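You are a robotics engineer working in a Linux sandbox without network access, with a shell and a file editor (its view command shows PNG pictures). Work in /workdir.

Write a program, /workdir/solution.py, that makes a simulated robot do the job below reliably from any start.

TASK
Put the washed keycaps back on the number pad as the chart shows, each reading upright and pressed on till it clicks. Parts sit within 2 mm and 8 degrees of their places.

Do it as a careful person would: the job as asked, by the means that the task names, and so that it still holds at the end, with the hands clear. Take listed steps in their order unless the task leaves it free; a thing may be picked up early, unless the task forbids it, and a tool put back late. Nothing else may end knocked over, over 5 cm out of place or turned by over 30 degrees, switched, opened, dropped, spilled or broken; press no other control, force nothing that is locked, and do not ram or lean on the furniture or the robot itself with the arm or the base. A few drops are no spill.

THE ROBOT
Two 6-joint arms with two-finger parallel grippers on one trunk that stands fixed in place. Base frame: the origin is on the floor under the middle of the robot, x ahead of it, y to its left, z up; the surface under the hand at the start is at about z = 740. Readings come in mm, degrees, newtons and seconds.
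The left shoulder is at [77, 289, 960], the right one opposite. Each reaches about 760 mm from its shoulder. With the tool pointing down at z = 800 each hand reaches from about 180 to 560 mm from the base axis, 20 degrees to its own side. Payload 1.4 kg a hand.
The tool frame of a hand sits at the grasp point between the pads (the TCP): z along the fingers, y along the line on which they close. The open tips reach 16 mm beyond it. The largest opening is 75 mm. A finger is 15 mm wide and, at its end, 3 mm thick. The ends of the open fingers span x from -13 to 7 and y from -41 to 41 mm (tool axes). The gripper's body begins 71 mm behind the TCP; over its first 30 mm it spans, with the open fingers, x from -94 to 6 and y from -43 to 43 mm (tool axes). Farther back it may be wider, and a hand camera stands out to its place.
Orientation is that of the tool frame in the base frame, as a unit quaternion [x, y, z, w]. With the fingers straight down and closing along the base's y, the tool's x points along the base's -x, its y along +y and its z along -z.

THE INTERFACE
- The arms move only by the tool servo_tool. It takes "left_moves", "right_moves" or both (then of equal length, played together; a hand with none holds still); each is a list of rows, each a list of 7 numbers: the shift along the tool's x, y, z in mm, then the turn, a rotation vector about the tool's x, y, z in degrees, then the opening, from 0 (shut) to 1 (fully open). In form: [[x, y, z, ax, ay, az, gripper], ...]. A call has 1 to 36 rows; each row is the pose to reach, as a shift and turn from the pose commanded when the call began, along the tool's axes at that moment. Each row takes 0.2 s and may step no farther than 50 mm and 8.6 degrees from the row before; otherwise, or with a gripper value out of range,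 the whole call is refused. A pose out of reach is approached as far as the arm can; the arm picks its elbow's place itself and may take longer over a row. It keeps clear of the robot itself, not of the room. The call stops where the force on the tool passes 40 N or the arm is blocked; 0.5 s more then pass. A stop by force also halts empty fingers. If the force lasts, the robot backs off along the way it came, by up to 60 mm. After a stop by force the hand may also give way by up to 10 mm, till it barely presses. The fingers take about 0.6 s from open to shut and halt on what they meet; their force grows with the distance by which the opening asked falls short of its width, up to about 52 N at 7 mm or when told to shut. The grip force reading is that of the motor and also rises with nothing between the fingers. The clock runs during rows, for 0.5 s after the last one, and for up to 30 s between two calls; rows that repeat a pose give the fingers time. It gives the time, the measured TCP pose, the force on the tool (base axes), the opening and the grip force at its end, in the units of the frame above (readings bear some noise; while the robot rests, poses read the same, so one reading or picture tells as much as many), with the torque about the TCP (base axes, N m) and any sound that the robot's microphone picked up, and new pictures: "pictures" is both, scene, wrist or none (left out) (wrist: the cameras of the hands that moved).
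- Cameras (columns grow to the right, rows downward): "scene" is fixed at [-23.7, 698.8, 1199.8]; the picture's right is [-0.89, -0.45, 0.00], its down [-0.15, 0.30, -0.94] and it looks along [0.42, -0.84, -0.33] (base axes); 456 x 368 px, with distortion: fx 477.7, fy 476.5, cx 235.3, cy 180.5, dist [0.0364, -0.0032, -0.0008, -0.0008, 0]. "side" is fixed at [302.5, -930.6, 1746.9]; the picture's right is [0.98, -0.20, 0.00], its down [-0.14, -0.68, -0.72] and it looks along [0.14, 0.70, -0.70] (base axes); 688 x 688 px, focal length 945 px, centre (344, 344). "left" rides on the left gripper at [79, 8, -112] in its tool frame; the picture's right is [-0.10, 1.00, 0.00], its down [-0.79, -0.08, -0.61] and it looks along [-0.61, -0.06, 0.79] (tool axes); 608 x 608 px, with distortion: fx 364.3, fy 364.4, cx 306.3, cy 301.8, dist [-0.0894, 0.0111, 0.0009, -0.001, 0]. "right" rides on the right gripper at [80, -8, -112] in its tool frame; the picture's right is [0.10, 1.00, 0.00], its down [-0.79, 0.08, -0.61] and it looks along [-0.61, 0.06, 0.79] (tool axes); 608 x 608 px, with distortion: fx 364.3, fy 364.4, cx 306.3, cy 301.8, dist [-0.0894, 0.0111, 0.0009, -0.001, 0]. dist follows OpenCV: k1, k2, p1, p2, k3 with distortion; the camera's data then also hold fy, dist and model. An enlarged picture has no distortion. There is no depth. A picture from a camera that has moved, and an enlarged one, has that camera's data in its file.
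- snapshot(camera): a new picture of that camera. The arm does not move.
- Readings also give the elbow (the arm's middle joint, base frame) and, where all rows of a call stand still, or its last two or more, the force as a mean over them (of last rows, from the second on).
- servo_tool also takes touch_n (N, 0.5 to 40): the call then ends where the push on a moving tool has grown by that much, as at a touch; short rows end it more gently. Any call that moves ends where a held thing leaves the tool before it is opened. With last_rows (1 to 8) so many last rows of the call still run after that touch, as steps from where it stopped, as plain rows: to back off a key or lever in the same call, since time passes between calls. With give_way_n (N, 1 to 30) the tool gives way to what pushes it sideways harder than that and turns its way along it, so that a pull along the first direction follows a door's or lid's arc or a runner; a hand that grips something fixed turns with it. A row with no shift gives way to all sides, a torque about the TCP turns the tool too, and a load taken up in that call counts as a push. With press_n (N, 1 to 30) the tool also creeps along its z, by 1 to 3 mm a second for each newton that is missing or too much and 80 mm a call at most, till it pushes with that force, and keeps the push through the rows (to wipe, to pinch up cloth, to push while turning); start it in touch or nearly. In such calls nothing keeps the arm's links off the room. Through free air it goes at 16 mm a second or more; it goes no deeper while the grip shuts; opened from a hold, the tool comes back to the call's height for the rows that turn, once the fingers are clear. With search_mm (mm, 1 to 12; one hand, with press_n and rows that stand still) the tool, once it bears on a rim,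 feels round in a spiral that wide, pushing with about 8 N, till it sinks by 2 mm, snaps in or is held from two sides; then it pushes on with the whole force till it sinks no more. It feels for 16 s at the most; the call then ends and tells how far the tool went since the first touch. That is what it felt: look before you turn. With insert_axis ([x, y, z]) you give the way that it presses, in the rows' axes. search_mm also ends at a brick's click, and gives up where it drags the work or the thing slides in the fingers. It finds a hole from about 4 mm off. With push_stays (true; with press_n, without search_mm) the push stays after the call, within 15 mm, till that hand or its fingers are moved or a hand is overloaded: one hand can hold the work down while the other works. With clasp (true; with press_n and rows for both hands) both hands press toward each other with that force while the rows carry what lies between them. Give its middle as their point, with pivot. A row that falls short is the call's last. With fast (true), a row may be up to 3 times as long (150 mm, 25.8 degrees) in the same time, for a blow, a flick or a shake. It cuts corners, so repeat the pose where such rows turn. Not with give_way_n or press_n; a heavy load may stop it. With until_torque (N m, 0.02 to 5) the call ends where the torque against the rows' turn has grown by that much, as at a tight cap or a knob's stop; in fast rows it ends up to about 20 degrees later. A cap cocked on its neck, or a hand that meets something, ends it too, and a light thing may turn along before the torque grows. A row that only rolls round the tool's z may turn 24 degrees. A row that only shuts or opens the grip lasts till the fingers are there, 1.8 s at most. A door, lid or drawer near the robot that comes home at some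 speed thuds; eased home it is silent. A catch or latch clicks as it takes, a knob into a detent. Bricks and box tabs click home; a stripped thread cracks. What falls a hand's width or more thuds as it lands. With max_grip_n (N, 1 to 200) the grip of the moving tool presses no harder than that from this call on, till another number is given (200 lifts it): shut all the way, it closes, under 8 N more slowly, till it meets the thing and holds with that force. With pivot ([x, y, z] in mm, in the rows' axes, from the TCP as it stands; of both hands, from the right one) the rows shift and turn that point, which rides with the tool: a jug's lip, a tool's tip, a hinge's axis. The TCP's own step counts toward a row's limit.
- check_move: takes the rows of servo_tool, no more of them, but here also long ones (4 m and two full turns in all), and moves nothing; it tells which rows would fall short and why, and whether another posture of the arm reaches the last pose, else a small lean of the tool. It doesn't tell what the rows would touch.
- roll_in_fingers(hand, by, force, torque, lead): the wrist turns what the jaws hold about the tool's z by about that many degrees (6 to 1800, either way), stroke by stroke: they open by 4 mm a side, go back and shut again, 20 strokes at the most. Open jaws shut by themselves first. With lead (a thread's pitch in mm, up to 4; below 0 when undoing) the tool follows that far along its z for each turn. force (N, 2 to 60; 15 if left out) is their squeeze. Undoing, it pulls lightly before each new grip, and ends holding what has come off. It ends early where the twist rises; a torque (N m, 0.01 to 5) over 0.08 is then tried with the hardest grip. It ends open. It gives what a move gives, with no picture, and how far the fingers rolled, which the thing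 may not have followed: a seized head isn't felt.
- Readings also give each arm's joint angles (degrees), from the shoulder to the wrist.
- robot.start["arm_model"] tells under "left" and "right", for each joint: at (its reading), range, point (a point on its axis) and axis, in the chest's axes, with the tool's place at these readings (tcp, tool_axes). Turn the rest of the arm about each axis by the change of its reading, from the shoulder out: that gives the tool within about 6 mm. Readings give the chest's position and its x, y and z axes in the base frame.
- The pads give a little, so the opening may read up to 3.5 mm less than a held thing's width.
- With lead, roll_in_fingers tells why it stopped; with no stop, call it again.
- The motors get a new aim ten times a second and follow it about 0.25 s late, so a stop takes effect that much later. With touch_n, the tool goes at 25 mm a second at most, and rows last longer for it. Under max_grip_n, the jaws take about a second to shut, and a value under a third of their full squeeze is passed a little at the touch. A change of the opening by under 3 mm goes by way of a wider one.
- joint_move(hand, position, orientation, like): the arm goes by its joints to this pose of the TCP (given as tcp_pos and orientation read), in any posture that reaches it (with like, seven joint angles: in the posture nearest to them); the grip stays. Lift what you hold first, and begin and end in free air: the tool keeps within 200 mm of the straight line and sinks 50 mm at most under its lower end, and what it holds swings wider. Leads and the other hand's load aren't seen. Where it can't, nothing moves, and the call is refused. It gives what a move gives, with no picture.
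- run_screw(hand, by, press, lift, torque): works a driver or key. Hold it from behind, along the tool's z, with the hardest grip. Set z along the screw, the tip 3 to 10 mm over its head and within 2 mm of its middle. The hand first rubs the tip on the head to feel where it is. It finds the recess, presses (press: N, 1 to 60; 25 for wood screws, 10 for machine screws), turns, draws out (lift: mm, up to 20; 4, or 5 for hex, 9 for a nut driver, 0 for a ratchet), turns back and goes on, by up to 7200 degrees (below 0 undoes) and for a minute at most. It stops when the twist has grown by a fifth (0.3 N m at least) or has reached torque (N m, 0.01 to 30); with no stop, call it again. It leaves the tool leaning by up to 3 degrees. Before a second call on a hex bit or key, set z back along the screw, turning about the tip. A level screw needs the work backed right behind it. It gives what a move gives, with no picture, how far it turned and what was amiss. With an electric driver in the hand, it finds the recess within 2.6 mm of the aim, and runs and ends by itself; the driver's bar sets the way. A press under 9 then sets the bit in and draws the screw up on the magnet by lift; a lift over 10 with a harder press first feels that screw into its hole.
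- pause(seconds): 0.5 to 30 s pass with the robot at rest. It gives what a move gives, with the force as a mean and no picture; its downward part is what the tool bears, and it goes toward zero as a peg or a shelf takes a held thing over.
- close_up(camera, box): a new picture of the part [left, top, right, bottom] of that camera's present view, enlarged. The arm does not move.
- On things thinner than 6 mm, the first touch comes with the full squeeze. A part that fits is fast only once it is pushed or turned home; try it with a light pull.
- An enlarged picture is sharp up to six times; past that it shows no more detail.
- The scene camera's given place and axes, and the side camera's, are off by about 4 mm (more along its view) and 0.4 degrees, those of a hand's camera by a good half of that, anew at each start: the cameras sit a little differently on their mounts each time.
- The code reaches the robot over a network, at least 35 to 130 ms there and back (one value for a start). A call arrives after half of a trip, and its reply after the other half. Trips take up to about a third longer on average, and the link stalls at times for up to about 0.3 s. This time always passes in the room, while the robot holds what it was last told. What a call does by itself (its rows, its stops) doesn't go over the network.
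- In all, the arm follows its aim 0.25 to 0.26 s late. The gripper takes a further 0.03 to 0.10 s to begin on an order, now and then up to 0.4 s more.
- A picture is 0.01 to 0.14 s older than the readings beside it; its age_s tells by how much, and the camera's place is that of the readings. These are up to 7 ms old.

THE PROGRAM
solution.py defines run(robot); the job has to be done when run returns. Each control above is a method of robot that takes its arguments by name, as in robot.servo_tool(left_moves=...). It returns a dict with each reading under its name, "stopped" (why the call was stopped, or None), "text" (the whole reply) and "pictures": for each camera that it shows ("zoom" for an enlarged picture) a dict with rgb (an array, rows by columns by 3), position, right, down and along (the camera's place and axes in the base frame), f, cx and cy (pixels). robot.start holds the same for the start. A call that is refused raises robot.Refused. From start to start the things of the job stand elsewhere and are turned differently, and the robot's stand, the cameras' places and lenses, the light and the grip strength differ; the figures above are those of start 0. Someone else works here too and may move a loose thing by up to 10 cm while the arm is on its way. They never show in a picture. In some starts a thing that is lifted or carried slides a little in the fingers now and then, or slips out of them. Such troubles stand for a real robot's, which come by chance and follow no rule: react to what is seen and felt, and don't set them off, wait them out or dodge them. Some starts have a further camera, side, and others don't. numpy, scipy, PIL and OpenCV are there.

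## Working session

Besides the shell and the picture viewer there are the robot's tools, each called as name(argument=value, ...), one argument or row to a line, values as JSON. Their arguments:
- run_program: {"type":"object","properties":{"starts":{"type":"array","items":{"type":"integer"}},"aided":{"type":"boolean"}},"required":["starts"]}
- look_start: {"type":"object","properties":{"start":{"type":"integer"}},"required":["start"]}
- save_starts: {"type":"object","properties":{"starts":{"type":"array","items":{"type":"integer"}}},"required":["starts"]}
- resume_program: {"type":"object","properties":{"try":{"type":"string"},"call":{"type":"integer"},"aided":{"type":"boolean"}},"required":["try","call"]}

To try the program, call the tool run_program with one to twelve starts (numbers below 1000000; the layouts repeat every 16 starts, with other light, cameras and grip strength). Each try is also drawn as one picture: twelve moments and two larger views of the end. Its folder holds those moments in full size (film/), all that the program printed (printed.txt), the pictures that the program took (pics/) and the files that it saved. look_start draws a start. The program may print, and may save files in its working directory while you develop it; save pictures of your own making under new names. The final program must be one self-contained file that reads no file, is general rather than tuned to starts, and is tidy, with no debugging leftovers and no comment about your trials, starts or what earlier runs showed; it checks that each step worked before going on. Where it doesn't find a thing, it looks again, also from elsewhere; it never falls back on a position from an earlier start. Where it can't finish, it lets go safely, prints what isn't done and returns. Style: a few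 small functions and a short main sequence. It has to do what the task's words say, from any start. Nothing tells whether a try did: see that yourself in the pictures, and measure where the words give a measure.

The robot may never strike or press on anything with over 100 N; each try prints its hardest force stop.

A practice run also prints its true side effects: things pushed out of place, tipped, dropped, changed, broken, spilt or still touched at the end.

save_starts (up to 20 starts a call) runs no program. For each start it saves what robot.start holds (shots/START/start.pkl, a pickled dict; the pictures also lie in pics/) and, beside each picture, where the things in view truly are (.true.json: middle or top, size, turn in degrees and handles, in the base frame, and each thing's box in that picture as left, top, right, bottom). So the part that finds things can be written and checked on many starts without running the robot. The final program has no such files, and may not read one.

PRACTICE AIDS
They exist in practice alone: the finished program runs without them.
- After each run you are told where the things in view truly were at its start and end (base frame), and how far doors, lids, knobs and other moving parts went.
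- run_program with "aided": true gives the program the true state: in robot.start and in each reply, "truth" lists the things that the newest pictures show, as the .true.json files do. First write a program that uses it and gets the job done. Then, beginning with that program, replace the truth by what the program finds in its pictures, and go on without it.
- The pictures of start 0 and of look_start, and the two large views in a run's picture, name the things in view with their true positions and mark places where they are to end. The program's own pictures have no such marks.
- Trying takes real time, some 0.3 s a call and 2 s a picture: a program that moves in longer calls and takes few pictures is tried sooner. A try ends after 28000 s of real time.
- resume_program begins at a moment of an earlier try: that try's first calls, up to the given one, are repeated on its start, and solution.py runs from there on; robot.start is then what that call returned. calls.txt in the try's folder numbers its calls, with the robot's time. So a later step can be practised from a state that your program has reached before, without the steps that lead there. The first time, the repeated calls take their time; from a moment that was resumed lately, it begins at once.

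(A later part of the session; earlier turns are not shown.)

```bash
cd /workdir && cat src/c_vis.py src/d_hand.py
```

```text
# ---------------------------------------------------------------- seeing

class View:
    """An undistorted picture and the pose of the camera that took it."""

    def __init__(self, picture, pose):
        self.rgb = cv2.GaussianBlur(picture["rgb"].astype(np.float32), (0, 0), 1)
        self.f, self.centre, self.pose = picture["f"], np.array([picture["cx"], picture["cy"]]), pose

    def project(self, points):
        seen = apply(inv(self.pose), points)
        return (seen[..., :2] / np.maximum(seen[..., 2:], 1) * self.f + self.centre).astype(np.float32)

    def ray(self, pixel):
        ray = self.pose[:3, :3] @ np.r_[(pixel - self.centre) / self.f, 1]
        return ray / norm(ray)

    def locate(self, pixel, z):
        ray = self.ray(pixel)
        return self.pose[:3, 3] + ray * (z - self.pose[2, 3]) / min(ray[2], -0.01)

    def scale(self, point):
        """Pixels per mm at a point."""
        return self.f / max(apply(inv(self.pose), point)[2], 1)

    def sample(self, pixels):
        return cv2.remap(self.rgb, pixels.astype(np.float32), None, cv2.INTER_LINEAR,
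                         borderMode=cv2.BORDER_REPLICATE)


def seek_edges(view, edges, reach):
    """Across each edge: the way to the colour step nearby, its direction, and if there is one."""
    ends = view.project(edges)
    across = (ends[:, 1] - ends[:, 0]) @ [[0, -1], [1, 0]]
    across /= norm(across, axis=1, keepdims=True) + 1e-9
    steps = np.arange(-reach - 2, reach + 3)
    colours = view.sample(ends.mean(1)[:, None] + steps[:, None] * across[:, None])
    slope = norm(colours[:, 2:] - colours[:, :-2], axis=2)
    before, at, after = slope[:, :-2], slope[:, 1:-1], slope[:, 2:]
    merit = at * (at >= before) * (at > after) * np.exp(-(steps[2:-2] / reach) ** 2)
    fine = steps[2:-2] + np.clip((after - before) / np.maximum(4 * at - 2 * before - 2 * after, 1e-3), -1, 1)
    return fine[np.arange(len(edges)), merit.argmax(1)], across, merit.max(1) > 4


def fit_edges(view, pose, model, reaches):
    """Pull a pose on to the picture. Gives the pose and the share of the edges that agree."""
    for reach in reaches:
        edges = model(pose)
        if len(edges) < 30:
            return pose, 0.0
        way, across, found = seek_edges(view, apply(pose, edges), reach)
        points, relative = edges.mean(1), inv(view.pose) @ pose
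        seen = apply(relative, points)
        pull = np.c_[across, -(across * seen[:, :2]).sum(1) / seen[:, 2]] * view.f / seen[:, 2:] @ relative[:3, :3]
        slopes, step = np.c_[pull, np.radians(np.cross(points, pull))], np.zeros(6)
        for width in reach * np.array([1, 0.7, 0.5, 0.4, 0.3]):
            weighted = slopes.T * found / (1 + ((way - slopes @ step) / width) ** 2) ** 2
            step = np.linalg.solve(weighted @ slopes + 0.02 * np.eye(6), weighted @ way)
        pose = pose @ frame(step[:3], step[3:])
    return pose, np.mean(found * np.exp(-((way - slopes @ step) / 0.8) ** 2))


def cap_blobs(view, margin=0.14, darkest=0):
    """Outlines of cap-sized patches; the green board and the blue bench both lack red."""
    red, green, blue = cv2.split(view.rgb + 4)
    redness = cv2.GaussianBlur(np.log(red / green), (0, 0), 1) - 0.06 * (blue > 1.17 * green)
    ground = redness < min(-0.17, np.percentile(redness, 5) + 0.12)
    if not ground.any():
        return []
    mask = np.uint8((redness > np.median(redness[ground]) + margin) & (red > darkest * np.median(red[ground])))
    size = int(4 * view.scale(view.locate(np.array(mask.shape) / 2, BOARD_Z))) | 1
    disc = cv2.getStructuringElement(cv2.MORPH_ELLIPSE, (size, size))
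    blobs = []
    for outline in cv2.findContours(cv2.morphologyEx(mask, cv2.MORPH_OPEN, disc), cv2.RETR_EXTERNAL,
                                    cv2.CHAIN_APPROX_NONE)[0]:
        area = cv2.contourArea(outline) / view.scale(view.locate(outline.mean((0, 1)), BOARD_Z)) ** 2
        if 100 < area < 1500 and 1 < outline.min() and outline.max() < len(mask) - 2:
            blobs.append(outline[:, 0])
    return blobs


def outline_poses(view, outline, long):
    """The poses in which a cap would have about this outline, the likeliest first."""
    ray = view.ray(outline.mean(0))
    look = frame(view.pose[:3, 3]) @ turn(z=np.degrees(np.arctan2(ray[1], ray[0]))) @ turn(y=np.degrees(np.arccos(ray[2])))
    rays = np.array([view.ray(pixel) for pixel in cv2.convexHull(outline)[:, 0]]) @ look[:3, :3]
    angles = np.radians(np.arange(0, 360, 5))
    around = np.array([np.cos(angles), np.sin(angles)])
    extent = (rays[:, :2] / rays[:, 2:] @ around).max(0)
    extents = np.array([np.roll(extent, -k) for k in range(len(angles))]).T
    found = []
    for elevation, azimuth in product(range(5, 180, 10), range(0, 180 if long else 90, 10)):
        attitude = turn(x=elevation) @ turn(z=azimuth) @ inv(frame(MIDDLE))
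        basis = np.c_[around.T, (apply(attitude, CAP_POINTS[long])[:, :2] @ around).max(0)]
        fits, misfits = np.linalg.lstsq(basis, extents, rcond=None)[:2]
        x, y, size = fits[:, misfits.argmin()]
        found.append((misfits.min(), look @ turn(z=5 * misfits.argmin()) @ shift(x / size, y / size, 1 / size) @ attitude))
    poses = []
    for _, pose in sorted(found, key=lambda item: item[0]):
        if all(tilt(inv(other) @ pose) > 22 for other in poses):
            poses.append(pose)
    return poses[:8]


def read_legend(view, pose, long):
    """Name the cap and turn its frame to read upright; the key is None if it can't be read."""
    eye = apply(inv(pose), view.pose[:3, 3])
    x, y = np.meshgrid(np.linspace(-6.43, 6.43, 90), np.linspace(1, -1, 90) * (6.43 + 9.4 * long))
    top = view.sample(view.project(apply(pose, np.dstack([x, y, np.full_like(x, CAP_HEIGHT)]))))[..., 0] + 1
    bare = cv2.morphologyEx(top, cv2.MORPH_CLOSE, np.ones((29, 29)))
    ink = cv2.resize(1 - top / bare, (9, 9), interpolation=cv2.INTER_AREA)
    if eye[2] - CAP_HEIGHT < 0.2 * norm(eye) or ink.std() < 0.008:
        return Cap(pose, long, None)
    scores = sorted((np.corrcoef(np.rot90(ink, -k).ravel(), [int(c) for c in text if c != " "])[0, 1], key, k)
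                    for key, text in LEGENDS.items() if long == (key == "=") for k in range(0, 4, 1 + long))
    score, key, k = scores[-1]
    if score < 0.85 or score < scores[-2][0] + 0.05:
        return Cap(pose, long, None)
    return Cap(pose @ turn(z=90 * k), long, key)


def fit_cap(view, guess, long):
    """The cap near a guessed pose, and how well it agrees with the picture."""
    reach = int(np.clip(1.3 * view.scale(guess[:3, 3]), 4, 16))
    pose, score = fit_edges(view, guess, lambda p: cap_edges(view, p, long), (reach, reach, reach // 2, 3, 2, 2))
    cap = read_legend(view, pose, long)
    return cap, score + 0.3 * (cap.key is not None)


def find_cap(view, near, within):
    """The cap that lies nearest to a point, in whatever attitude, or None."""
    blobs = [(norm(view.locate(outline.mean(0), near[2]) - near), outline)
             for cut in ((0.14, 0), (0.09, 0), (0.09, 0.9), (0.09, 1.3)) for outline in cap_blobs(view, *cut)]
    best, best_score = None, 0.62
    for distance, outline in blobs:
        if distance < min(within, min(d for d, _ in blobs) + 8) and best_score < 1.2:
            red, _, blue = np.median(view.sample((outline + outline.mean(0))[None] / 2)[0], axis=0)
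            long = bool(red > 2 * blue)
            for guess in outline_poses(view, outline, long):
                cap, score = fit_cap(view, guess, long)
                if score > best_score:
                    best, best_score = cap, score
    return best


def hidden(view, points, solids):
    """Which points fall outside the picture or within the outline of one of the solids."""
    mask = np.pad(np.zeros(np.subtract(view.rgb.shape[:2], 8), np.uint8), 4, constant_values=1)
    for solid in solids:
        cv2.fillConvexPoly(mask, np.int32(cv2.convexHull(view.project(solid))), 1)
    column, row = np.clip(np.int32(view.project(points)), 0, len(mask) - 1).T
    return cv2.dilate(mask, np.ones((7, 7)))[row, column] > 0


def seat(key):
    return frame(STEMS[key] + (0, 0, SEATED_Z))


def pad_edges(view, pose, seated, covers):
    """The pad's edges that show: its rim, the crosses on bare stems and the tops of seated caps."""
    arm = np.array([(1.9, -0.55, 0), (1.9, 0.55, 0), (0.55, 0.55, 0)])
    cross = np.vstack([apply(turn(z=90 * k), arm) for k in range(4)])
    eye, covers, edges = apply(inv(pose), view.pose[:3, 3]), list(covers), []
    for key in sorted(STEMS, key=lambda k: (k not in seated, norm(STEMS[k] - eye))):
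        cap = apply(seat(key), CAP_POINTS[key == "="])
        own = apply(seat(key), top_edges(eye - STEMS[key], key == "=")) if key in seated else loop(cross + STEMS[key])
        edges.append(own[~hidden(view, apply(pose, own.mean(1)), covers[:len(covers) - len(edges) * (key in seated)])])
        covers += [apply(pose, cap)] * (key in seated)
    rim = pieces(np.vstack([loop(ring(39, 39, 0, -10)), loop(ring(45.6, 49.6, 5, -10.4) + (0, 4, 0))]), 2.5)
    return np.vstack(edges + [rim[~hidden(view, apply(pose, rim.mean(1)), covers)]])


def top_edges(eye, long):
    near, far = loop(CAP_POINTS[long][16:32]), loop(CAP_POINTS[long][32:48])
    outward = np.cross(near[:, 1] - near[:, 0], (0, 0, 1))
    steep = outward @ eye < -eye[2] * norm(outward, axis=1)
    return pieces(np.where(steep[:, None, None], far, near), 2.5)


def track_pad(view, guess, seated=(), covers=(), leeway=5.0):
    """The pad's pose when it lies within leeway mm of a guess, or None."""
    edges = pad_edges(view, guess, seated, covers)
    ends, scale = view.project(apply(guess, edges)), view.scale(guess[:3, 3])
    if len(edges) < 30:
        return None
    across = (ends[:, 1] - ends[:, 0]) @ [[0, -1], [1, 0]]
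    across *= 2 / (norm(across, axis=1, keepdims=True) + 1e-9)
    slides = np.array(list(product(np.arange(-leeway * scale, leeway * scale, 2), repeat=2)))
    spots = slides[:, None] + ends.mean(1)
    contrast = np.sqrt(norm(view.sample(spots + across) - view.sample(spots - across), axis=2)).sum(1)
    guess = frame(view.pose[:3, :2] @ slides[contrast.argmax()] / scale) @ guess
    edges = pad_edges(view, guess, seated, covers)
    pose, score = fit_edges(view, guess, lambda _: edges, (6, 4, 3, 2, 2))
    log('track', len(edges), round(score, 2), slides[contrast.argmax()] / scale)
    return pose if score > 0.55 else None


def find_pad(view):
    """The pose of the bare pad, roughly, from the pattern of its red stems, or None."""
    red, green, blue = cv2.split(view.rgb)
    mask = np.uint8((red > 1.35 * green + 8) & (green - blue < 0.25 * (red - blue)))
    _, _, stats, centres = cv2.connectedComponentsWithStats(cv2.morphologyEx(mask, cv2.MORPH_CLOSE, np.ones((3, 3))))
    spots = np.array([view.locate(centre, STEM_Z - 2) for centre in centres])
    sized = [12 < area / view.scale(spot) ** 2 < 110 for area, spot in zip(stats[:, 4], spots)]
    centres, spots, stems = centres[sized], spots[sized], np.array(list(STEMS.values())) - (0, 0, 2.5)
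    if len(spots) < 14:
        return None
    anchor = spots[norm(spots - np.median(spots, axis=0), axis=1).argmin()]
    tries = [norm(apply(frame(anchor, (0, 0, yaw)) @ frame(-stem), stems)[:, None] - spots, axis=2)
             for yaw, stem in product(range(0, 360, 4), stems)]
    gaps = min(tries, key=lambda g: np.minimum(g.min(1), 9).sum())
    matched = gaps.min(1) < 7
    if matched.sum() < 14:
        return None
    _, rotation, position = cv2.solvePnP(stems[matched], (centres[gaps.argmin(1)[matched]] - view.centre) / view.f,
                                         np.eye(3), None, flags=cv2.SOLVEPNP_SQPNP)
    return view.pose @ frame(position.ravel(), np.degrees(rotation.ravel()))


def find_tips(view, opening):
    """Where the fingertips show in a view that is given in the hand's frame."""
    tips = []
    for side in (-1, 1):
        y, z = np.meshgrid(side * opening / 2 + np.arange(-12, 12, 0.1), np.arange(22, -20, -0.1))
        colours = view.sample(view.project(np.dstack([np.full_like(y, 5), y, z])))
        greenness = np.uint8(np.clip(4 * colours[..., 1] - 3.2 * colours[..., 0], 0, 255))
        mask = cv2.threshold(greenness, 0, 1, cv2.THRESH_OTSU + cv2.THRESH_BINARY_INV)[1]
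        labels = cv2.connectedComponents(cv2.morphologyEx(mask, cv2.MORPH_OPEN, np.ones((7, 7))))[1]
        finger = labels == np.bincount(labels[-1], mask[-1]).argmax()
        end = finger & (z > z[finger].max() - 1.5)
        tips.append((5, y[end].mean(), z[end].mean()))
    return np.array(tips)


# ---------------------------------------------------------------- the hands

class Hand:
    """One arm and its camera, in true poses: the readings are corrected by joint offsets."""

    def __init__(self, robot, name):
        self.robot, self.name, self.side, self.reply = robot, name, SIDES[name], robot.start
        self.offsets, self.opening = np.zeros(6), FULL_OPENING
        self.lens = robot.start["pictures"][name]
        axes = Rotation.from_matrix(np.c_[self.lens["right"], self.lens["down"], self.lens["along"]])
        self.eye = inv(self.reading) @ frame(self.lens["position"], axes.as_rotvec(degrees=True))

    @property
    def reading(self):
        rotation = Rotation.from_quat(self.reply[self.name + "_orientation"]).as_rotvec(degrees=True)
        return frame(self.reply[self.name + "_tcp_pos"], rotation) @ shift(z=16)

    @property
    def pose(self):
        return self.offset(self.reading, self.offsets)

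    @property
    def width(self):
        return self.reply[self.name + "_width"]

    def offset(self, pose, offsets):
        q = joints(self.side, pose)
        return forward(self.side, q + offsets) @ inv(forward(self.side, q)) @ pose

    def servo(self, poses, **options):
        """One call that takes the hand through these poses."""
        rows = [[*vector(shift(z=16) @ inv(self.reading) @ self.offset(pose, -self.offsets) @ shift(z=-16)).tolist(),
                 float(self.opening) / FULL_OPENING] for pose in poses]
        self.reply = self.robot.servo_tool(**{self.name + "_moves": rows}, **options)

    def glide(self, goal, step=8.0, **options):
        """Go to a nearby pose in a straight line."""
        way = vector(inv(self.pose) @ goal)
        count = min(35, int(max(norm(way[:3]) / step, norm(way[3:]) / 4)) + 1)
        shares = np.r_[1:count + 1, count] / count
        self.servo([self.pose @ frame(share * way[:3], share * way[3:]) for share in shares], **options)

    def grip(self, opening, **options):
        self.opening = opening
        self.servo([self.pose] * 2, **options)

    def travel(self, goal, height=805):
        """Go to a pose by the joints, crossing over at a safe height. Tells if it got there."""
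        for _ in range(4):
            start = self.pose
            q, span = joints(self.side, start), joints(self.side, goal) - joints(self.side, start)
            crossing = [forward(self.side, q + share * span) for share in np.linspace(0, 1, 150)]
            for pose in crossing:
                pose[2, 3] = max(pose[2, 3], height)
            fine = ([shift(z=z) @ start for z in np.arange(0, height - start[2, 3], 4)] + crossing
                    + [shift(z=z) @ goal for z in np.arange(0, height - goal[2, 3], 4)[::-1]])
            poses = [start]
            for pose in fine:
                way = vector(inv(poses[-1]) @ pose)
                if norm(way[:3]) > (30 if pose[2, 3] >= height else 12) or norm(way[3:]) > 6:
                    poses.append(pose)
            self.servo((poses[1:] + [goal] * 2)[:36])
            if self.reply["stopped"]:
                break
            if norm(vector(inv(self.pose) @ goal)) < 6:
                return True
        log('TRAVEL FAILED', vector(inv(self.pose) @ goal), self.reply['stopped'])
        return False

    def look(self, point, span):
        """A picture that shows about span mm round a point."""
        camera = self.pose @ self.eye
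        x, y, depth = apply(inv(camera), point)
        bend = 1 + self.lens["dist"][0] * min((x * x + y * y) / depth ** 2, 1)
        half = np.clip(self.lens["f"] * span / 2 / depth, 51, 303)
        middle = np.array([x, y]) / depth * bend * self.lens["f"] + (self.lens["cx"], self.lens["cy"])
        middle = np.clip(middle, half, len(self.lens["rgb"]) - half)
        box = [int(edge) for edge in (*(middle - half), *(middle + half))]
        return View(self.robot.close_up(camera=self.name, box=box)["pictures"]["zoom"], camera)

    def fingers(self):
        """Convex pieces that enclose the fingers."""
        sections = [(0, -6, 6, 3.5), (-22, -17, 9, 8), (-75, -70, 16, 35)]
        rings = [[[(x, side * (self.width / 2 + y), z) for x in (front, back) for y in (0, thick)]
                  for z, front, back, thick in sections] for side in (-1, 1)]
        return [apply(self.pose, finger[k] + finger[k + 1]) for finger in rings for k in range(2)]

    def reaches(self, pose):
        q = joints(self.side, pose)
        read = q - self.offsets
        return 24 < q[2] < 150 and abs(read[3] - 13.75) < 85 and abs(read[4]) < 80 and abs(read[5]) < 115

    def measure_eye(self):
        """Set the camera's place on the hand from the open fingertips. Tells if that worked."""
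        view = self.look(self.pose[:3, 3], 105)
        view.pose = self.eye
        first, second = find_tips(view, self.width) - self.eye[:3, 3]
        place = (5, 0, -0.7) - (first + second) / 2 * (self.width + 3.25) / norm(second - first)
        log('eye', place, place - self.eye[:3, 3], second - first)
        if abs(second[2] - first[2]) > 1.5 or norm(place - self.eye[:3, 3]) > 12:
            return False
        self.eye[:3, 3] = place
        return True
```

```bash
cd /workdir && cat dev/x1.py dev/dbg.py dev/sheet.py
```

```text
def azimuth(hand,p): return np.degrees(np.arctan2(p[1]-300*hand.side,p[0]-60))
def lookout(hand,point,rel,off,pitches=range(0,50,5)):
    for pitch in pitches:
        T=frame(point)@pointing(azimuth(hand,point)+rel,pitch)@frame(-np.array(off))
        if hand.reaches(T): return T
def park(hand): return hand.travel(shift(260,430*hand.side,930)@pointing(0,0))
def calibrate(hands,guess):
    obs=[]
    for hand in hands:
        for rel,off,p0 in ((0,(20,0,100),0),(-55,(20,0,70),10),(0,(20,0,70),30),(55,(20,0,70),10)):
            T=lookout(hand,guess,rel,off,range(p0,50,5));hand.travel(T)
            if not rel and not p0:
                hand.travel(shift(330,200*hand.side,830)@pointing(0,0));hand.measure_eye();hand.travel(T)
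            v=hand.look(guess,170);P=find_pad(v)
            P=None if P is None else track_pad(v,P,(),hand.fingers(),3)
            if P is not None: obs.append((hand,hand.reading,inv(hand.pose)@P));log(vector(P))
        park(hand)
    def f(x):
        pad=frame((x[0],x[1],STEM_Z),(0,0,x[2]))
        return np.r_[np.concatenate([vector(inv(pad)@h.offset(r,x[3:9] if h.side>0 else x[9:])@s)*[1,1,1,4,4,4] for h,r,s in obs]),x[3:]/2]
    P=obs[0][1]@obs[0][2]
    r=least_squares(f,np.r_[P[:2,3],vector(P)[5],np.zeros(12)]);log(r.x,'\n',r.fun[:-12].reshape(-1,6));x=r.x
    for h in hands: h.offsets=x[3:9] if h.side>0 else x[9:]
    return frame((x[0],x[1],STEM_Z),(0,0,x[2]))
def grasp(k,pitch,hz=8): return shift(z=hz)@pointing(90*k,pitch)@shift(-np.clip(pitch/8,-2.5,2.5),0,2)
def level(T): return frame(T[:3,3],(0,0,np.degrees(np.arctan2(T[1,0],T[0,0]))))
def F(h): return h.reply[h.name+'_contact_force']
def run(robot):
    L,R=hands=[Hand(robot,n) for n in SIDES]
    for h in hands: park(h)
    th={t['name']:t for t in robot.start['truth']}
    pad=calibrate(hands,np.array([379,0,765.]))
    h=R;seated=[]
    for name,pitch,force in (('six',10,15),('one',25,15),('four',0,15)):
        X=np.array(th[name+' keycap']['centre'],float)
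        h.opening=40
        h.travel(lookout(h,X,0,(0,0,55)));cap=find_cap(h.look(X,70),X,30);log(cap.key,vector(cap.pose),X)
        for k in range(4):
            G=grasp(k,pitch)
            if h.reaches(cap.pose@G) and h.reaches(pad@seat(cap.key)@G): break
        else: log('no grasp');continue
        log('k',k)
        h.travel(shift(z=20)@level(cap.pose)@G)
        for z in (10,0,None):
            X=apply(cap.pose,MIDDLE);v=h.look(X,50);c=find_cap(v,X,15)
            if c is None: log('lost')
            else: cap=c
            log('err',vector(inv(cap.pose)@h.pose@inv(G)),vector(cap.pose))
            if z is not None: h.glide(shift(z=z)@level(cap.pose)@G,4)
        h.grip(0,max_grip_n=force);log('width',h.width,h.reply[h.name+'_grasp_force'])
        held=inv(G)
        for z in (0,20):
            if z: h.glide(shift(z=z)@h.pose)
            v=h.look(h.pose[:3,3],40);c,sc=fit_cap(v,h.pose@held,False);held=inv(h.pose)@c.pose;log('held',c.key,sc,vector(G@held),h.width)
        goal=lambda z:pad@frame(STEMS[cap.key]+(0,0,z))@inv(held)
        h.travel(goal(14))
        def fix():
            nonlocal pad,held
            v=h.look(h.pose[:3,3],90);c,sc=fit_cap(v,h.pose@held,False)
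            P=track_pad(v,pad,seated,h.fingers()+[apply(c.pose,CAP_POINTS[False])])
            if P is not None: pad=P
            log('fix',round(sc,2),'slip',vector(inv(h.pose@held)@c.pose),'cap',vector(inv(pad@frame(STEMS[cap.key]))@c.pose),'F',F(h),h.width)
            held=inv(h.pose)@c.pose
        for z in (6,2,2,2,0,-1.5,-3):
            fix();h.glide(goal(z),2)
        fix()
        W=h.pose@held
        h.grip(h.width+5);fix()
        h.glide(shift(z=15)@h.pose);held=inv(h.pose)@W;fix()
        h.grip(5)
        top=lambda z:pad@frame(STEMS[cap.key]+(0,0,z))@pointing(90*k,pitch)@shift(-np.clip(pitch/2,-4.5,4.5),0,0)
        h.glide(top(12),3)
        for z in (9,7,5,3,1,-1,-3,-6,-9):
            if z==9: h.glide(top(z),2)
            else: h.glide(shift(z=z-last)@h.pose,1)
            last=z
            log('press',z,vector(inv(top(0))@h.pose),F(h))
            if 'click' in h.reply['text'] or norm(F(h))>25: break
        W=pad@seat(cap.key);held=inv(h.pose)@W;fix()
        h.glide(shift(z=25)@h.pose);h.grip(40);held=inv(h.pose)@W;fix()
        seated.append(cap.key)
    park(h)
import pickle, time
np.set_printoptions(precision=2, suppress=True, linewidth=200, legacy='1.25')
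VIEWS = []
def log(*a): print(f'[{len(VIEWS)-1}/{CALLS[0]}]', *a)
CALLS = [0]
_look = Hand.look
def look(self, point, span):
    v = _look(self, point, span); CALLS[0] += 1
    VIEWS.append(dict(pose=v.pose.copy(), hand=self.pose, name=self.name, point=np.array(point), span=span, width=self.width, f=v.f, centre=v.centre, fingers=self.fingers(), reading=self.reading))
    return v
Hand.look = look
_servo = Hand.servo
def servo(self, poses, **o):
    _servo(self, poses, **o); CALLS[0] += 1
    extra = [l for l in self.reply['text'].split('\n') if not l.startswith(('left_', 'right_', 'time', 'chest')) and 'joints allow' not in l]
    if extra: log('   reply:', extra)
Hand.servo = servo
_run = run
def run(robot):
    try: _run(robot)
    finally: pickle.dump(VIEWS, open('views.pkl', 'wb'))
import sys,pickle,cv2,numpy as np
def sheet(ims,out,cols=3,size=608):
    ims=[cv2.resize(i,(size,size),interpolation=cv2.INTER_AREA) for i in ims]
    while len(ims)%cols: ims.append(ims[0]*0)
    cv2.imwrite(out,np.vstack([np.hstack(ims[i:i+cols]) for i in range(0,len(ims),cols)])[...,::-1])
if __name__=='__main__':
    L=pickle.load(open(sys.argv[1]+'/log.pkl','rb'))
    idx=eval(sys.argv[2]); ims=[]
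    for i in idx:
        im=L[i]['pic']['rgb'].copy();cv2.putText(im,f"{i} {L[i]['name']}",(5,25),0,.8,(255,255,0),2);ims.append(im)
    sheet(ims,'/workdir/v/a.png',int(sys.argv[3]) if len(sys.argv)>3 else 3,int(sys.argv[4]) if len(sys.argv)>4 else 608)
```

```bash
cd /workdir && cat src/a_head.py src/b_geom.py src/c_vis.py src/d_hand.py dev/x1.py dev/dbg.py > solution.py && python -c "import solution"
```

```text
(no output)
```

run_program(
  starts=[6],
  aided=true,
)

```text
start 6: the program ran to its end; ended at 204 s after 168 calls; force stops 0; side effects: none; picture: runs/008_start6/film.png
truly, at the start (base frame, mm): seven keycap middle [311.0, 134.0, 753.0], turned -79.0 degrees; eight keycap middle [298.0, -43.0, 753.0], turned 118.0 degrees; nine keycap middle [454.0, 14.0, 753.0], turned 130.0 degrees; minus keycap middle [529.0, -162.0, 753.0], turned -108.0 degrees; four keycap middle [344.0, -223.0, 753.0], turned 152.0 degrees; five keycap middle [207.0, 35.0, 753.0], turned 147.0 degrees; six keycap middle [376.0, -103.0, 753.0], turned -107.0 degrees; plus keycap middle [292.0, 205.0, 753.0], turned 178.0 degrees; one keycap middle [458.0, -191.0, 753.0], turned -61.0 degrees; two keycap middle [517.0, -110.0, 753.0], turned 31.0 degrees; three keycap middle [558.0, 176.0, 745.0], turned -46.0 degrees; enter keycap middle [255.0, 45.0, 753.0], turned -179.0 degrees; zero keycap middle [493.0, 98.0, 753.0], turned -113.0 degrees; percent keycap middle [501.0, -216.0, 753.0], turned -171.0 degrees; point keycap middle [356.0, 206.0, 753.0], turned -5.0 degrees; number pad middle [379.0, 0.0, 759.0], turned -90.0 degrees
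truly, at the end (base frame, mm): seven keycap middle [311.0, 134.0, 753.0], turned -79.0 degrees; eight keycap middle [298.0, -43.0, 753.0], turned 118.0 degrees; nine keycap middle [454.0, 14.0, 753.0], turned 130.0 degrees; minus keycap middle [529.0, -162.0, 753.0], turned -108.0 degrees; four keycap middle [385.0, 29.0, 772.0], turned -90.0 degrees; five keycap middle [207.0, 35.0, 753.0], turned 147.0 degrees; six keycap middle [385.0, -9.0, 772.0], turned -90.0 degrees; plus keycap middle [292.0, 205.0, 753.0], turned 178.0 degrees; one keycap middle [366.0, 29.0, 772.0], turned -89.0 degrees; two keycap middle [517.0, -110.0, 753.0], turned 31.0 degrees; three keycap middle [558.0, 176.0, 745.0], turned -46.0 degrees; enter keycap middle [255.0, 45.0, 753.0], turned -179.0 degrees; zero keycap middle [493.0, 98.0, 753.0], turned -113.0 degrees; percent keycap middle [501.0, -216.0, 753.0], turned -171.0 degrees; point keycap middle [356.0, 206.0, 753.0], turned -5.0 degrees
7] F [-0.1, 0.3, 0.8] 15.8
[53/136] track 216 0.79 [ 0.44 -0.7 ]
[53/136] fix 1.0 slip [-0.27 -0.14 -0.63 -0.18 -0.38 -0.06] cap [-1.78 -0.96  3.66  0.22 -0.35 -0.13] F [-0.4, 0.7, -0.1] 15.8
[54/138] track 214 0.77 [ 0.12 -0.17]
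[54/138] fix 0.99 slip [0.17 0.07 0.35 0.07 0.16 0.14] cap [0.04 1.11 2.03 0.2  0.18 0.44] F [-1.1, -0.1, 0.0] 15.8
[55/140] track 213 0.77 [-0.17  0.39]
[55/140] fix 1.01 slip [ 0.02 -0.    0.02 -0.06 -0.01  0.  ] cap [ 0.95  0.31  1.93 -0.14 -0.17  0.12] F [-0.2, 0.9, 0.4] 15.8
[56/142] track 212 0.78 [0.39 0.1 ]
[56/142] fix 1.01 slip [-0.01 -0.01 -0.03  0.01 -0.01  0.03] cap [ 0.91  0.2   1.5  -0.16 -0.2  -0.01] F [-1.1, -1.7, 0.3] 15.8
[57/144] track 210 0.78 [0.04 0.32]
[57/144] fix 1.0 slip [-0.04 -0.   -0.09  0.07 -0.05 -0.07] cap [ 0.2  -0.41  0.35 -0.26 -0.04 -0.09] F [0.1, -0.2, -0.8] 15.8
[58/146] track 199 0.77 [0.25 0.8 ]
[58/146] fix 0.98 slip [-0.    0.02  0.01  0.08  0.04 -0.15] cap [ 0.17 -0.08 -2.73  0.01  0.08 -0.26] F [-0.1, 1.1, 0.7] 15.8
[59/148] track 200 0.76 [-0.03 -0.03]
[59/148] fix 0.99 slip [0.06 0.02 0.12 0.   0.07 0.05] cap [ 0.23 -0.05 -2.55  0.01  0.13 -0.22] F [0.4, 0.6, 0.2] 15.8
[60/150] track 187 0.71 [ 0.8  -0.31]
[60/150] fix 0.43 slip [ 0.53  0.67 -0.76  8.8  -0.72 -5.61] cap [ 0.17  2.56 -2.98  9.08 -0.42 -6.04] F [1.5, 0.1, 0.4] 20.9
[61/152] track 224 0.76 [0.09 0.39]
[61/152] fix 1.25 slip [-0.09 -1.11 -0.01  0.06 -0.43 -0.14] cap [ 0.27  0.09 -2.7   0.02 -0.16 -0.65] F [0.5, -0.4, -0.4] 20.9
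[61/155] press 9 [ 0.84  1.01 -8.94  0.18  0.   -0.25] [2.8, 1.5, 0.1]
[61/156] press 7 [ 0.8   0.16 -8.36  0.34 -0.16 -0.08] [0.6, 0.2, 0.2]
[61/157] press 5 [ 0.58 -0.32 -7.46  0.26 -0.24 -0.09] [-0.5, -0.3, 0.4]
[61/158] press 3 [ 0.7  -0.35 -6.86  0.34 -0.16 -0.08] [1.4, 2.1, 5.2]
[61/159] press 1 [ 1.26 -0.71 -6.36  0.59  0.08 -0.08] [1.0, 2.7, 8.9]
[61/160]    reply: ['heard: snap']
[61/160] press -1 [ 1.32 -0.72 -4.87  0.58 -0.08 -0.08] [1.0, 1.9, 8.7]
[61/161] press -3 [ 1.76 -0.92 -4.46  0.59  0.08 -0.08] [0.3, 2.5, 11.7]
[61/162] press -6 [ 1.69 -1.   -4.26  0.51  0.16 -0.08] [0.4, 2.7, 14.0]
[61/163] press -9 [ 2.26 -0.66 -3.56  0.75  0.08 -0.08] [-1.1, 3.4, 18.5]
[62/164] track 211 0.84 [-1.67 -3.34]
[62/164] fix 0.26 slip [ 3.15  0.45  5.54  3.9   3.86 -3.22] cap [ 1.12 -1.81  4.57  4.02  3.79 -2.83] F [-1.1, 3.4, 18.5] 5.3
[63/167] track 211 0.83 [0.12 2.53]
[63/167] fix 0.93 slip [ 0.2   0.89 -0.65 -3.58 -0.18  1.01] cap [-0.11 -0.99 -4.34 -3.7  -0.4   1.18] F [-0.6, -0.3, 0.2] 40.3
```

```bash
cd /workdir && cat runs/008_start6/printed.txt | head -190
```

```text
[0/5] eye [  78.16    7.64 -127.13] [-0.6  -0.3   0.75] [ 0.   78.79  0.11]
[1/7] track 452 0.81 [-0.11 -0.11]
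[1/7] [369.55   3.11 772.09  -2.73   1.98 -88.24]
[2/9] track 452 0.73 [-0.03 -0.03]
[2/9] [369.54   3.01 771.16  -2.47   2.37 -88.61]
[3/11] track 452 0.78 [-0.06  0.53]
[3/11] [372.9    2.72 767.78  -3.35   1.59 -88.93]
[4/13] track 452 0.84 [-0.08  0.5 ]
[4/13] [373.67   3.53 771.23  -2.89   1.25 -88.24]
[5/17] eye [  79.07   -7.18 -125.42] [-0.45 -0.39  2.41] [ 0.   78.62 -0.61]
[6/19] track 452 0.85 [-0.06 -0.06]
[6/19] [375.93  -3.34 771.25  -0.91   0.27 -89.02]
[7/21] track 452 0.83 [-0.05  0.54]
[7/21] [376.42  -4.61 771.28  -1.13   0.08 -89.09]
[8/23] track 452 0.77 [-0.03  0.56]
[8/23] [375.97  -1.25 768.99  -0.79  -0.01 -88.8 ]
[9/25] track 452 0.85 [-0.01 -0.01]
[9/25] [374.62  -0.89 770.41  -1.09   0.41 -88.84]
[9/26] [380.87  -0.52 -90.19  -0.99  -0.15   0.28  -1.86   2.29   1.27  -0.2   -0.06   0.05  -0.89  -0.35   0.99] 
 [[-0.37 -0.26  0.02 -0.46  0.41 -0.27]
 [ 1.48 -1.65  0.39 -0.19  1.2  -1.63]
 [-0.18  0.78 -0.01 -0.44 -1.7   1.33]
 [-1.4   1.16 -0.46  0.42 -0.99 -0.07]
 [ 0.53  0.38 -0.    0.3   0.12 -0.17]
 [ 1.97  1.47  0.35  0.69 -0.64 -0.42]
 [-1.09 -0.19 -0.12  0.14  1.04  0.68]
 [-0.94 -1.69 -0.33 -0.98 -0.22  0.55]]
[10/28] 6 [ 380.93 -104.73  747.27   -0.47    0.07 -106.7 ] [ 376. -103.  753.]
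[10/28] k 1
[11/30] err [-2.91 -2.78 21.69 -0.12  0.32  0.31] [ 381.47 -105.46  747.1    -0.46   -0.19 -106.79]
[12/32] err [-0.6   0.27  9.96  0.18  0.63 -0.33] [ 381.42 -105.76  746.96   -0.43   -0.17 -106.83]
[13/34] err [-0.18  0.74 -0.44  0.19  0.62 -0.32] [ 381.14 -105.06  746.96   -0.44   -0.17 -106.72]
[13/35] width 16.1 10.0
[14/36] held 6 1.0774753741935041 [-0.03 -0.67  1.13 -0.1  -0.4  -0.09] 16.1
[15/38] held 6 0.8581087037386004 [ 0.06 -1.91  2.1  -3.69  0.5   0.46] 16.1
[16/40] track 235 0.87 [-0.96 -0.03]
[16/40] fix 0.95 slip [-0.03 -0.05  0.02  0.2   0.24  0.07] cap [-2.05 -0.61 16.08  0.03  0.41  0.04] F [-0.1, -0.2, -0.2] 16.1
[17/42] track 224 0.85 [-0.24  0.35]
[17/42] fix 1.06 slip [-0.02  1.23 -0.94  3.34 -0.95 -0.61] cap [ 0.24  0.98  4.49  3.55 -0.95 -0.48] F [-0.3, 0.1, -0.3] 16.1
[18/44] track 213 0.86 [-0.31  0.57]
[18/44] fix 1.01 slip [ 0.   -0.05  0.06  0.05  0.13  0.02] cap [ 0.12  0.93  1.68  0.07 -0.15 -0.06] F [0.7, 0.5, 0.5] 16.1
[19/46] track 212 0.86 [ 0.33 -0.56]
[19/46] fix 1.02 slip [-0.   -0.    0.01  0.03 -0.02  0.04] cap [ 0.58  0.42  1.27  0.03 -0.25 -0.03] F [-0.6, -0.1, 0.0] 16.1
[20/48] track 227 0.84 [-0.25  0.34]
[20/48] fix 1.09 slip [ 0.01 -0.07  0.12  0.18  0.02 -0.01] cap [ 0.7  -1.5   1.21 -0.12 -0.02  0.01] F [-0.1, 1.1, -0.4] 16.1
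[21/50] track 215 0.86 [-0.27 -0.27]
[21/50] fix 1.05 slip [-0.01  0.06 -0.11 -0.14 -0.02 -0.06] cap [-0.44 -0.09  1.74 -0.08  0.1  -0.05] F [-0.7, -0.2, 0.0] 16.1
[22/52] track 228 0.84 [ 0.27 -0.32]
[22/52] fix 1.08 slip [ 0.   -0.04  0.06  0.11 -0.02 -0.05] cap [-0.39  0.03 -0.89  0.07  0.05 -0.11] F [0.4, -0.6, -0.2] 16.1
[23/54] track 226 0.83 [-0.09  0.2 ]
[23/54] fix 1.09 slip [-0.02 -0.   -0.    0.08  0.02  0.09] cap [-0.07 -0.01 -2.73  0.21  0.03  0.29] F [0.3, -0.1, 1.7] 16.1
[24/56] track 217 0.84 [-0.08 -0.08]
[24/56] fix 1.27 slip [-0.12  0.13  0.39 -0.31 -0.08  0.04] cap [-0.05 -0.01 -2.67 -0.15 -0.06  0.32] F [-0.4, 0.4, 0.3] 21.1
[25/58] track 236 0.87 [0.53 0.53]
[25/58] fix 1.28 slip [-0.46 -0.19  1.28 -0.28 -0.05  0.18] cap [-0.04 -0.09 -2.57 -0.22 -0.02  0.34] F [0.9, 0.9, -1.1] 21.1
[25/61] press 9 [-2.55  0.63 -8.82  0.17  0.1  -0.22] [-0.6, -0.9, 0.4]
[25/62] press 7 [-1.68 -0.17 -7.35  0.17  0.1  -0.22] [1.3, -0.6, 1.3]
[25/63] press 5 [-1.59 -0.17 -6.85  0.17  0.1  -0.22] [-1.0, -1.8, 4.3]
[25/64] press 3 [-1.41 -0.57 -6.57  0.18  0.21 -0.22] [-0.6, 0.1, 6.4]
[25/65] press 1 [-0.57 -0.44 -5.91  0.06  0.22 -0.21] [0.5, 0.8, 9.0]
[25/66]    reply: ['heard: snap']
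[25/66] press -1 [-1.27 -0.84 -4.67  0.06  0.21 -0.21] [-1.4, 0.3, 10.4]
[25/67] press -3 [-0.99 -0.74 -4.4   0.06  0.33 -0.22] [1.3, -1.1, 14.7]
[25/68] press -6 [-0.28 -0.73 -3.73  0.05  0.22 -0.33] [-0.7, -0.9, 16.8]
[25/69] press -9 [ 0.02 -0.63 -3.36  0.04  0.33 -0.44] [-1.9, -2.3, 23.2]
[26/70] track 242 0.85 [-0.64 -3.26]
[26/70] fix 0.41 slip [ 0.91  1.29 -3.07 -6.11 -0.12  1.03] cap [-0.03  2.35 -3.87 -5.8   0.15  1.09] F [-1.9, -2.3, 23.2] 6.0
[27/73] track 244 0.9 [0.22 2.98]
[27/73] fix 1.28 slip [ 0.44  0.18  0.07 -0.27 -0.06  0.05] cap [ 0.03 -0.19 -3.75 -0.19 -0.02  0.23] F [0.0, -0.2, 0.0] 39.8
[28/75] 1 [ 462.8  -192.79  747.76   -0.37    0.19  -60.68] [ 458. -191.  753.]
[28/75] k 1
[29/77] err [-2.17 -2.87 22.27 -0.11  0.05  0.4 ] [ 463.05 -192.48  746.68   -0.35    0.17  -60.91]
[30/79] err [ 0.57 -0.6   8.39  0.15 -0.05  0.17] [ 463.24 -192.62  746.83   -0.24    0.18  -60.91]
[31/81] err [ 1.05  1.3   0.95  0.61 -0.12  0.11] [ 463.05 -192.47  746.64   -0.27    0.14  -60.85]
[31/82] width 16.6 13.7
[32/83] held 1 1.0667361834023896 [-0.18 -0.7   1.29 -0.62  1.56  0.47] 16.6
[33/85] held 1 0.894806616879634 [-0.   -3.15  2.5  -4.82  2.    1.38] 16.6
[34/87] track 195 0.78 [-0.1   0.88]
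[34/87] fix 0.89 slip [ 0.03 -0.17  0.25  1.29 -0.04 -1.34] cap [-0.45 -0.75 15.55  1.2   0.11 -1.35] F [0.2, -0.7, 0.7] 16.6
[35/89] track 175 0.75 [-0.28  0.04]
[35/89] fix 0.84 slip [-0.11 -0.59  0.34 -0.09 -0.02  1.23] cap [-0.29 -0.09  6.93  0.31 -0.05  1.03] F [0.6, 0.4, 0.2] 16.6
[36/91] track 193 0.71 [-0.02  0.29]
[36/91] fix 0.75 slip [-0.08  1.01 -0.9  -1.36  0.58  0.95] cap [-0.28  1.19  0.78 -1.5   0.5   1.41] F [-1.0, 0.6, 2.3] 16.6
[37/93] track 190 0.72 [ 1.32 -0.26]
[37/93] fix 0.94 slip [-0.21 -0.72  0.67  1.19  0.27  0.48] cap [-0.34  0.56  1.71  0.96  0.6   0.17] F [0.1, 0.6, 0.2] 16.6
[38/95] track 199 0.7 [-0.9   0.37]
[38/95] fix 0.83 slip [ 0.36  1.21 -0.64  0.45  0.18 -1.73] cap [ 0.5   0.49  2.05  0.57  0.05 -1.79] F [0.1, -1.1, 0.1] 16.6
[39/97] track 192 0.74 [-0.57  0.37]
[39/97] fix 0.94 slip [ 0.03 -1.49  0.82 -0.51 -0.47  0.91] cap [ 1.03 -2.55  1.07 -0.42 -0.76  0.91] F [0.4, -0.5, 1.0] 16.6
[40/99] track 192 0.73 [-0.27  0.04]
[40/99] fix 0.88 slip [-0.14  0.48 -0.23  0.1   0.17 -1.68] cap [-0.13 -2.56 -1.15 -0.58 -0.17 -1.06] F [-2.6, -0.8, 2.5] 16.6
[41/101] track 192 0.72 [ 0.04 -0.28]
[41/101] fix 0.93 slip [-0.03 -0.9   0.37 -2.12 -0.09  1.4 ] cap [-0.17 -3.22 -1.1  -2.58 -0.23  1.32] F [-3.4, -0.8, 6.1] 16.6
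[42/103] track 188 0.71 [0.7  0.07]
[42/103] fix 1.06 slip [ 0.09  0.44 -0.32 -0.16  0.32 -0.22] cap [-0.06 -2.97 -1.23 -2.84  0.08  1.11] F [0.4, 0.6, 0.3] 21.6
[43/105] track 190 0.73 [0.04 0.35]
[43/105] fix 1.25 slip [-0.65  2.54 -0.6   2.59  0.09 -0.07] cap [-0.01  0.12 -2.84 -0.19 -0.1   1.16] F [0.3, 0.6, -0.3] 21.6
[43/108] press 9 [-4.77 -0.81 -8.84  0.34 -0.06  0.17] [-0.7, -0.2, 0.6]
[43/109] press 7 [-3.86 -1.34 -7.69  0.42  0.05  0.03] [-1.1, -0.2, 0.6]
[43/110] press 5 [-3.65 -1.33 -7.24  0.42  0.05  0.03] [0.0, 0.2, 4.6]
[43/111] press 3 [-3.   -1.23 -6.33  0.42  0.05  0.03] [-0.9, -0.8, 8.5]
[43/112]    reply: ['heard: snap']
[43/112] press 1 [-2.79 -1.83 -5.43  0.42  0.05  0.03] [-1.7, 0.0, 8.8]
[43/113] press -1 [-2.68 -2.07 -4.94  0.18  0.05 -0.03] [-0.7, -1.0, 12.5]
[43/114] press -3 [-2.17 -1.8  -4.53  0.29 -0.06 -0.06] [-3.0, -1.9, 14.6]
[43/115] press -6 [-1.96 -1.99 -4.08  0.26 -0.06 -0.17] [-3.7, -1.5, 20.8]
[43/116] press -9 [-1.71 -2.02 -3.37  0.37 -0.42 -0.19] [-5.7, -2.2, 24.2]
[44/117] track 196 0.72 [-1.22 -3.11]
[44/117] fix 0.31 slip [ 1.3  -1.32  0.83 -0.12 -6.72  1.3 ] cap [-0.1  -1.43 -0.09  0.26 -6.57  1.44] F [-5.7, -2.2, 24.2] 4.6
[45/120] track 219 0.76 [1.6  2.59]
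[45/120] fix 1.22 slip [-0.37 -0.48  0.41 -0.31  0.14  0.72] cap [ 0.03 -0.13 -3.91 -0.14  0.05  0.64] F [0.7, 0.1, -0.5] 39.6
[46/122] 4 [ 347.55 -224.15  747.      0.5     0.47  152.27] [ 344. -223.  753.]
[46/122] k 2
[47/124] err [ 0.59 -0.16 21.8  -0.48  0.1   0.66] [ 347.6  -225.2   746.71    0.69    0.57  152.04]
[48/126] err [ 0.84  0.98 10.59 -0.56  0.46 -0.2 ] [ 347.71 -225.49  746.34    0.72    0.55  152.06]
[49/128] err [ 0.08  0.28  0.08 -0.5   0.35 -0.24] [ 347.62 -224.84  746.46    0.55    0.66  152.1 ]
[49/129] width 15.8 12.2
[50/130] held 4 1.0589835865894608 [ 0.24  0.01  0.67  0.93 -0.22 -0.47] 15.8
[51/132] held 4 1.1127042423887998 [ 0.35  0.03  0.7   1.82 -0.2  -0.08] 15.8
[52/134] track 209 0.81 [1.41 0.49]
[52/134] fix 1.02 slip [ 0.24  0.65 -0.64  6.42  0.13  0.2 ] cap [ 0.78  2.19 16.58  7.07  0.11  0.17] F [-0.1, 0.3, 0.8] 15.8
[53/136] track 216 0.79 [ 0.44 -0.7 ]
[53/136] fix 1.0 slip [-0.27 -0.14 -0.63 -0.18 -0.38 -0.06] cap [-1.78 -0.96  3.66  0.22 -0.35 -0.13] F [-0.4, 0.7, -0.1] 15.8
[54/138] track 214 0.77 [ 0.12 -0.17]
[54/138] fix 0.99 slip [0.17 0.07 0.35 0.07 0.16 0.14] cap [0.04 1.11 2.03 0.2  0.18 0.44] F [-1.1, -0.1, 0.0] 15.8
[55/140] track 213 0.77 [-0.17  0.39]
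[55/140] fix 1.01 slip [ 0.02 -0.    0.02 -0.06 -0.01  0.  ] cap [ 0.95  0.31  1.93 -0.14 -0.17  0.12] F [-0.2, 0.9, 0.4] 15.8
[56/142] track 212 0.78 [0.39 0.1 ]
[56/142] fix 1.01 slip [-0.01 -0.01 -0.03  0.01 -0.01  0.03] cap [ 0.91  0.2   1.5  -0.16 -0.2  -0.01] F [-1.1, -1.7, 0.3] 15.8
[57/144] track 210 0.78 [0.04 0.32]
[57/144] fix 1.0 slip [-0.04 -0.   -0.09  0.07 -0.05 -0.07] cap [ 0.2  -0.41  0.35 -0.26 -0.04 -0.09] F [0.1, -0.2, -0.8] 15.8
[58/146] track 199 0.77 [0.25 0.8 ]
[58/146] fix 0.98 slip [-0.    0.02  0.01  0.08  0.04 -0.15] cap [ 0.17 -0.08 -2.73  0.01  0.08 -0.26] F [-0.1, 1.1, 0.7] 15.8
[59/148] track 200 0.76 [-0.03 -0.03]
[59/148] fix 0.99 slip [0.06 0.02 0.12 0.   0.07 0.05] cap [ 0.23 -0.05 -2.55  0.01  0.13 -0.22] F [0.4, 0.6, 0.2] 15.8
[60/150] track 187 0.71 [ 0.8  -0.31]
[60/150] fix 0.43 slip [ 0.53  0.67 -0.76  8.8  -0.72 -5.61] cap [ 0.17  2.56 -2.98  9.08 -0.42 -6.04] F [1.5, 0.1, 0.4] 20.9
[61/152] track 224 0.76 [0.09 0.39]
[61/152] fix 1.25 slip [-0.09 -1.11 -0.01  0.06 -0.43 -0.14] cap [ 0.27  0.09 -2.7   0.02 -0.16 -0.65] F [0.5, -0.4, -0.4] 20.9
[61/155] press 9 [ 0.84  1.01 -8.94  0.18  0.   -0.25] [2.8, 1.5, 0.1]
[61/156] press 7 [ 0.8   0.16 -8.36  0.34 -0.16 -0.08] [0.6, 0.2, 0.2]
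[61/157] press 5 [ 0.58 -0.32 -7.46  0.26 -0.24 -0.09] [-0.5, -0.3, 0.4]
[61/158] press 3 [ 0.7  -0.35 -6.86  0.34 -0.16 -0.08] [1.4, 2.1, 5.2]
[61/159] press 1 [ 1.26 -0.71 -6.36  0.59  0.08 -0.08] [1.0, 2.7, 8.9]
[61/160]    reply: ['heard: snap']
[61/160] press -1 [ 1.32 -0.72 -4.87  0.58 -0.08 -0.08] [1.0, 1.9, 8.7]
[61/161] press -3 [ 1.76 -0.92 -4.46  0.59  0.08 -0.08] [0.3, 2.5, 11.7]
[61/162] press -6 [ 1.69 -1.   -4.26  0.51  0.16 -0.08] [0.4, 2.7, 14.0]
[61/163] press -9 [ 2.26 -0.66 -3.56  0.75  0.08 -0.08] [-1.1, 3.4, 18.5]
[62/164] track 211 0.84 [-1.67 -3.34]
[62/164] fix 0.26 slip [ 3.15  0.45  5.54  3.9   3.86 -3.22] cap [ 1.12 -1.81  4.57  4.02  3.79 -2.83] F [-1.1, 3.4, 18.5] 5.3
[63/167] track 211 0.83 [0.12 2.53]
[63/167] fix 0.93 slip [ 0.2   0.89 -0.65 -3.58 -0.18  1.01] cap [-0.11 -0.99 -4.34 -3.7  -0.4   1.18] F [-0.6, -0.3, 0.2] 40.3
```

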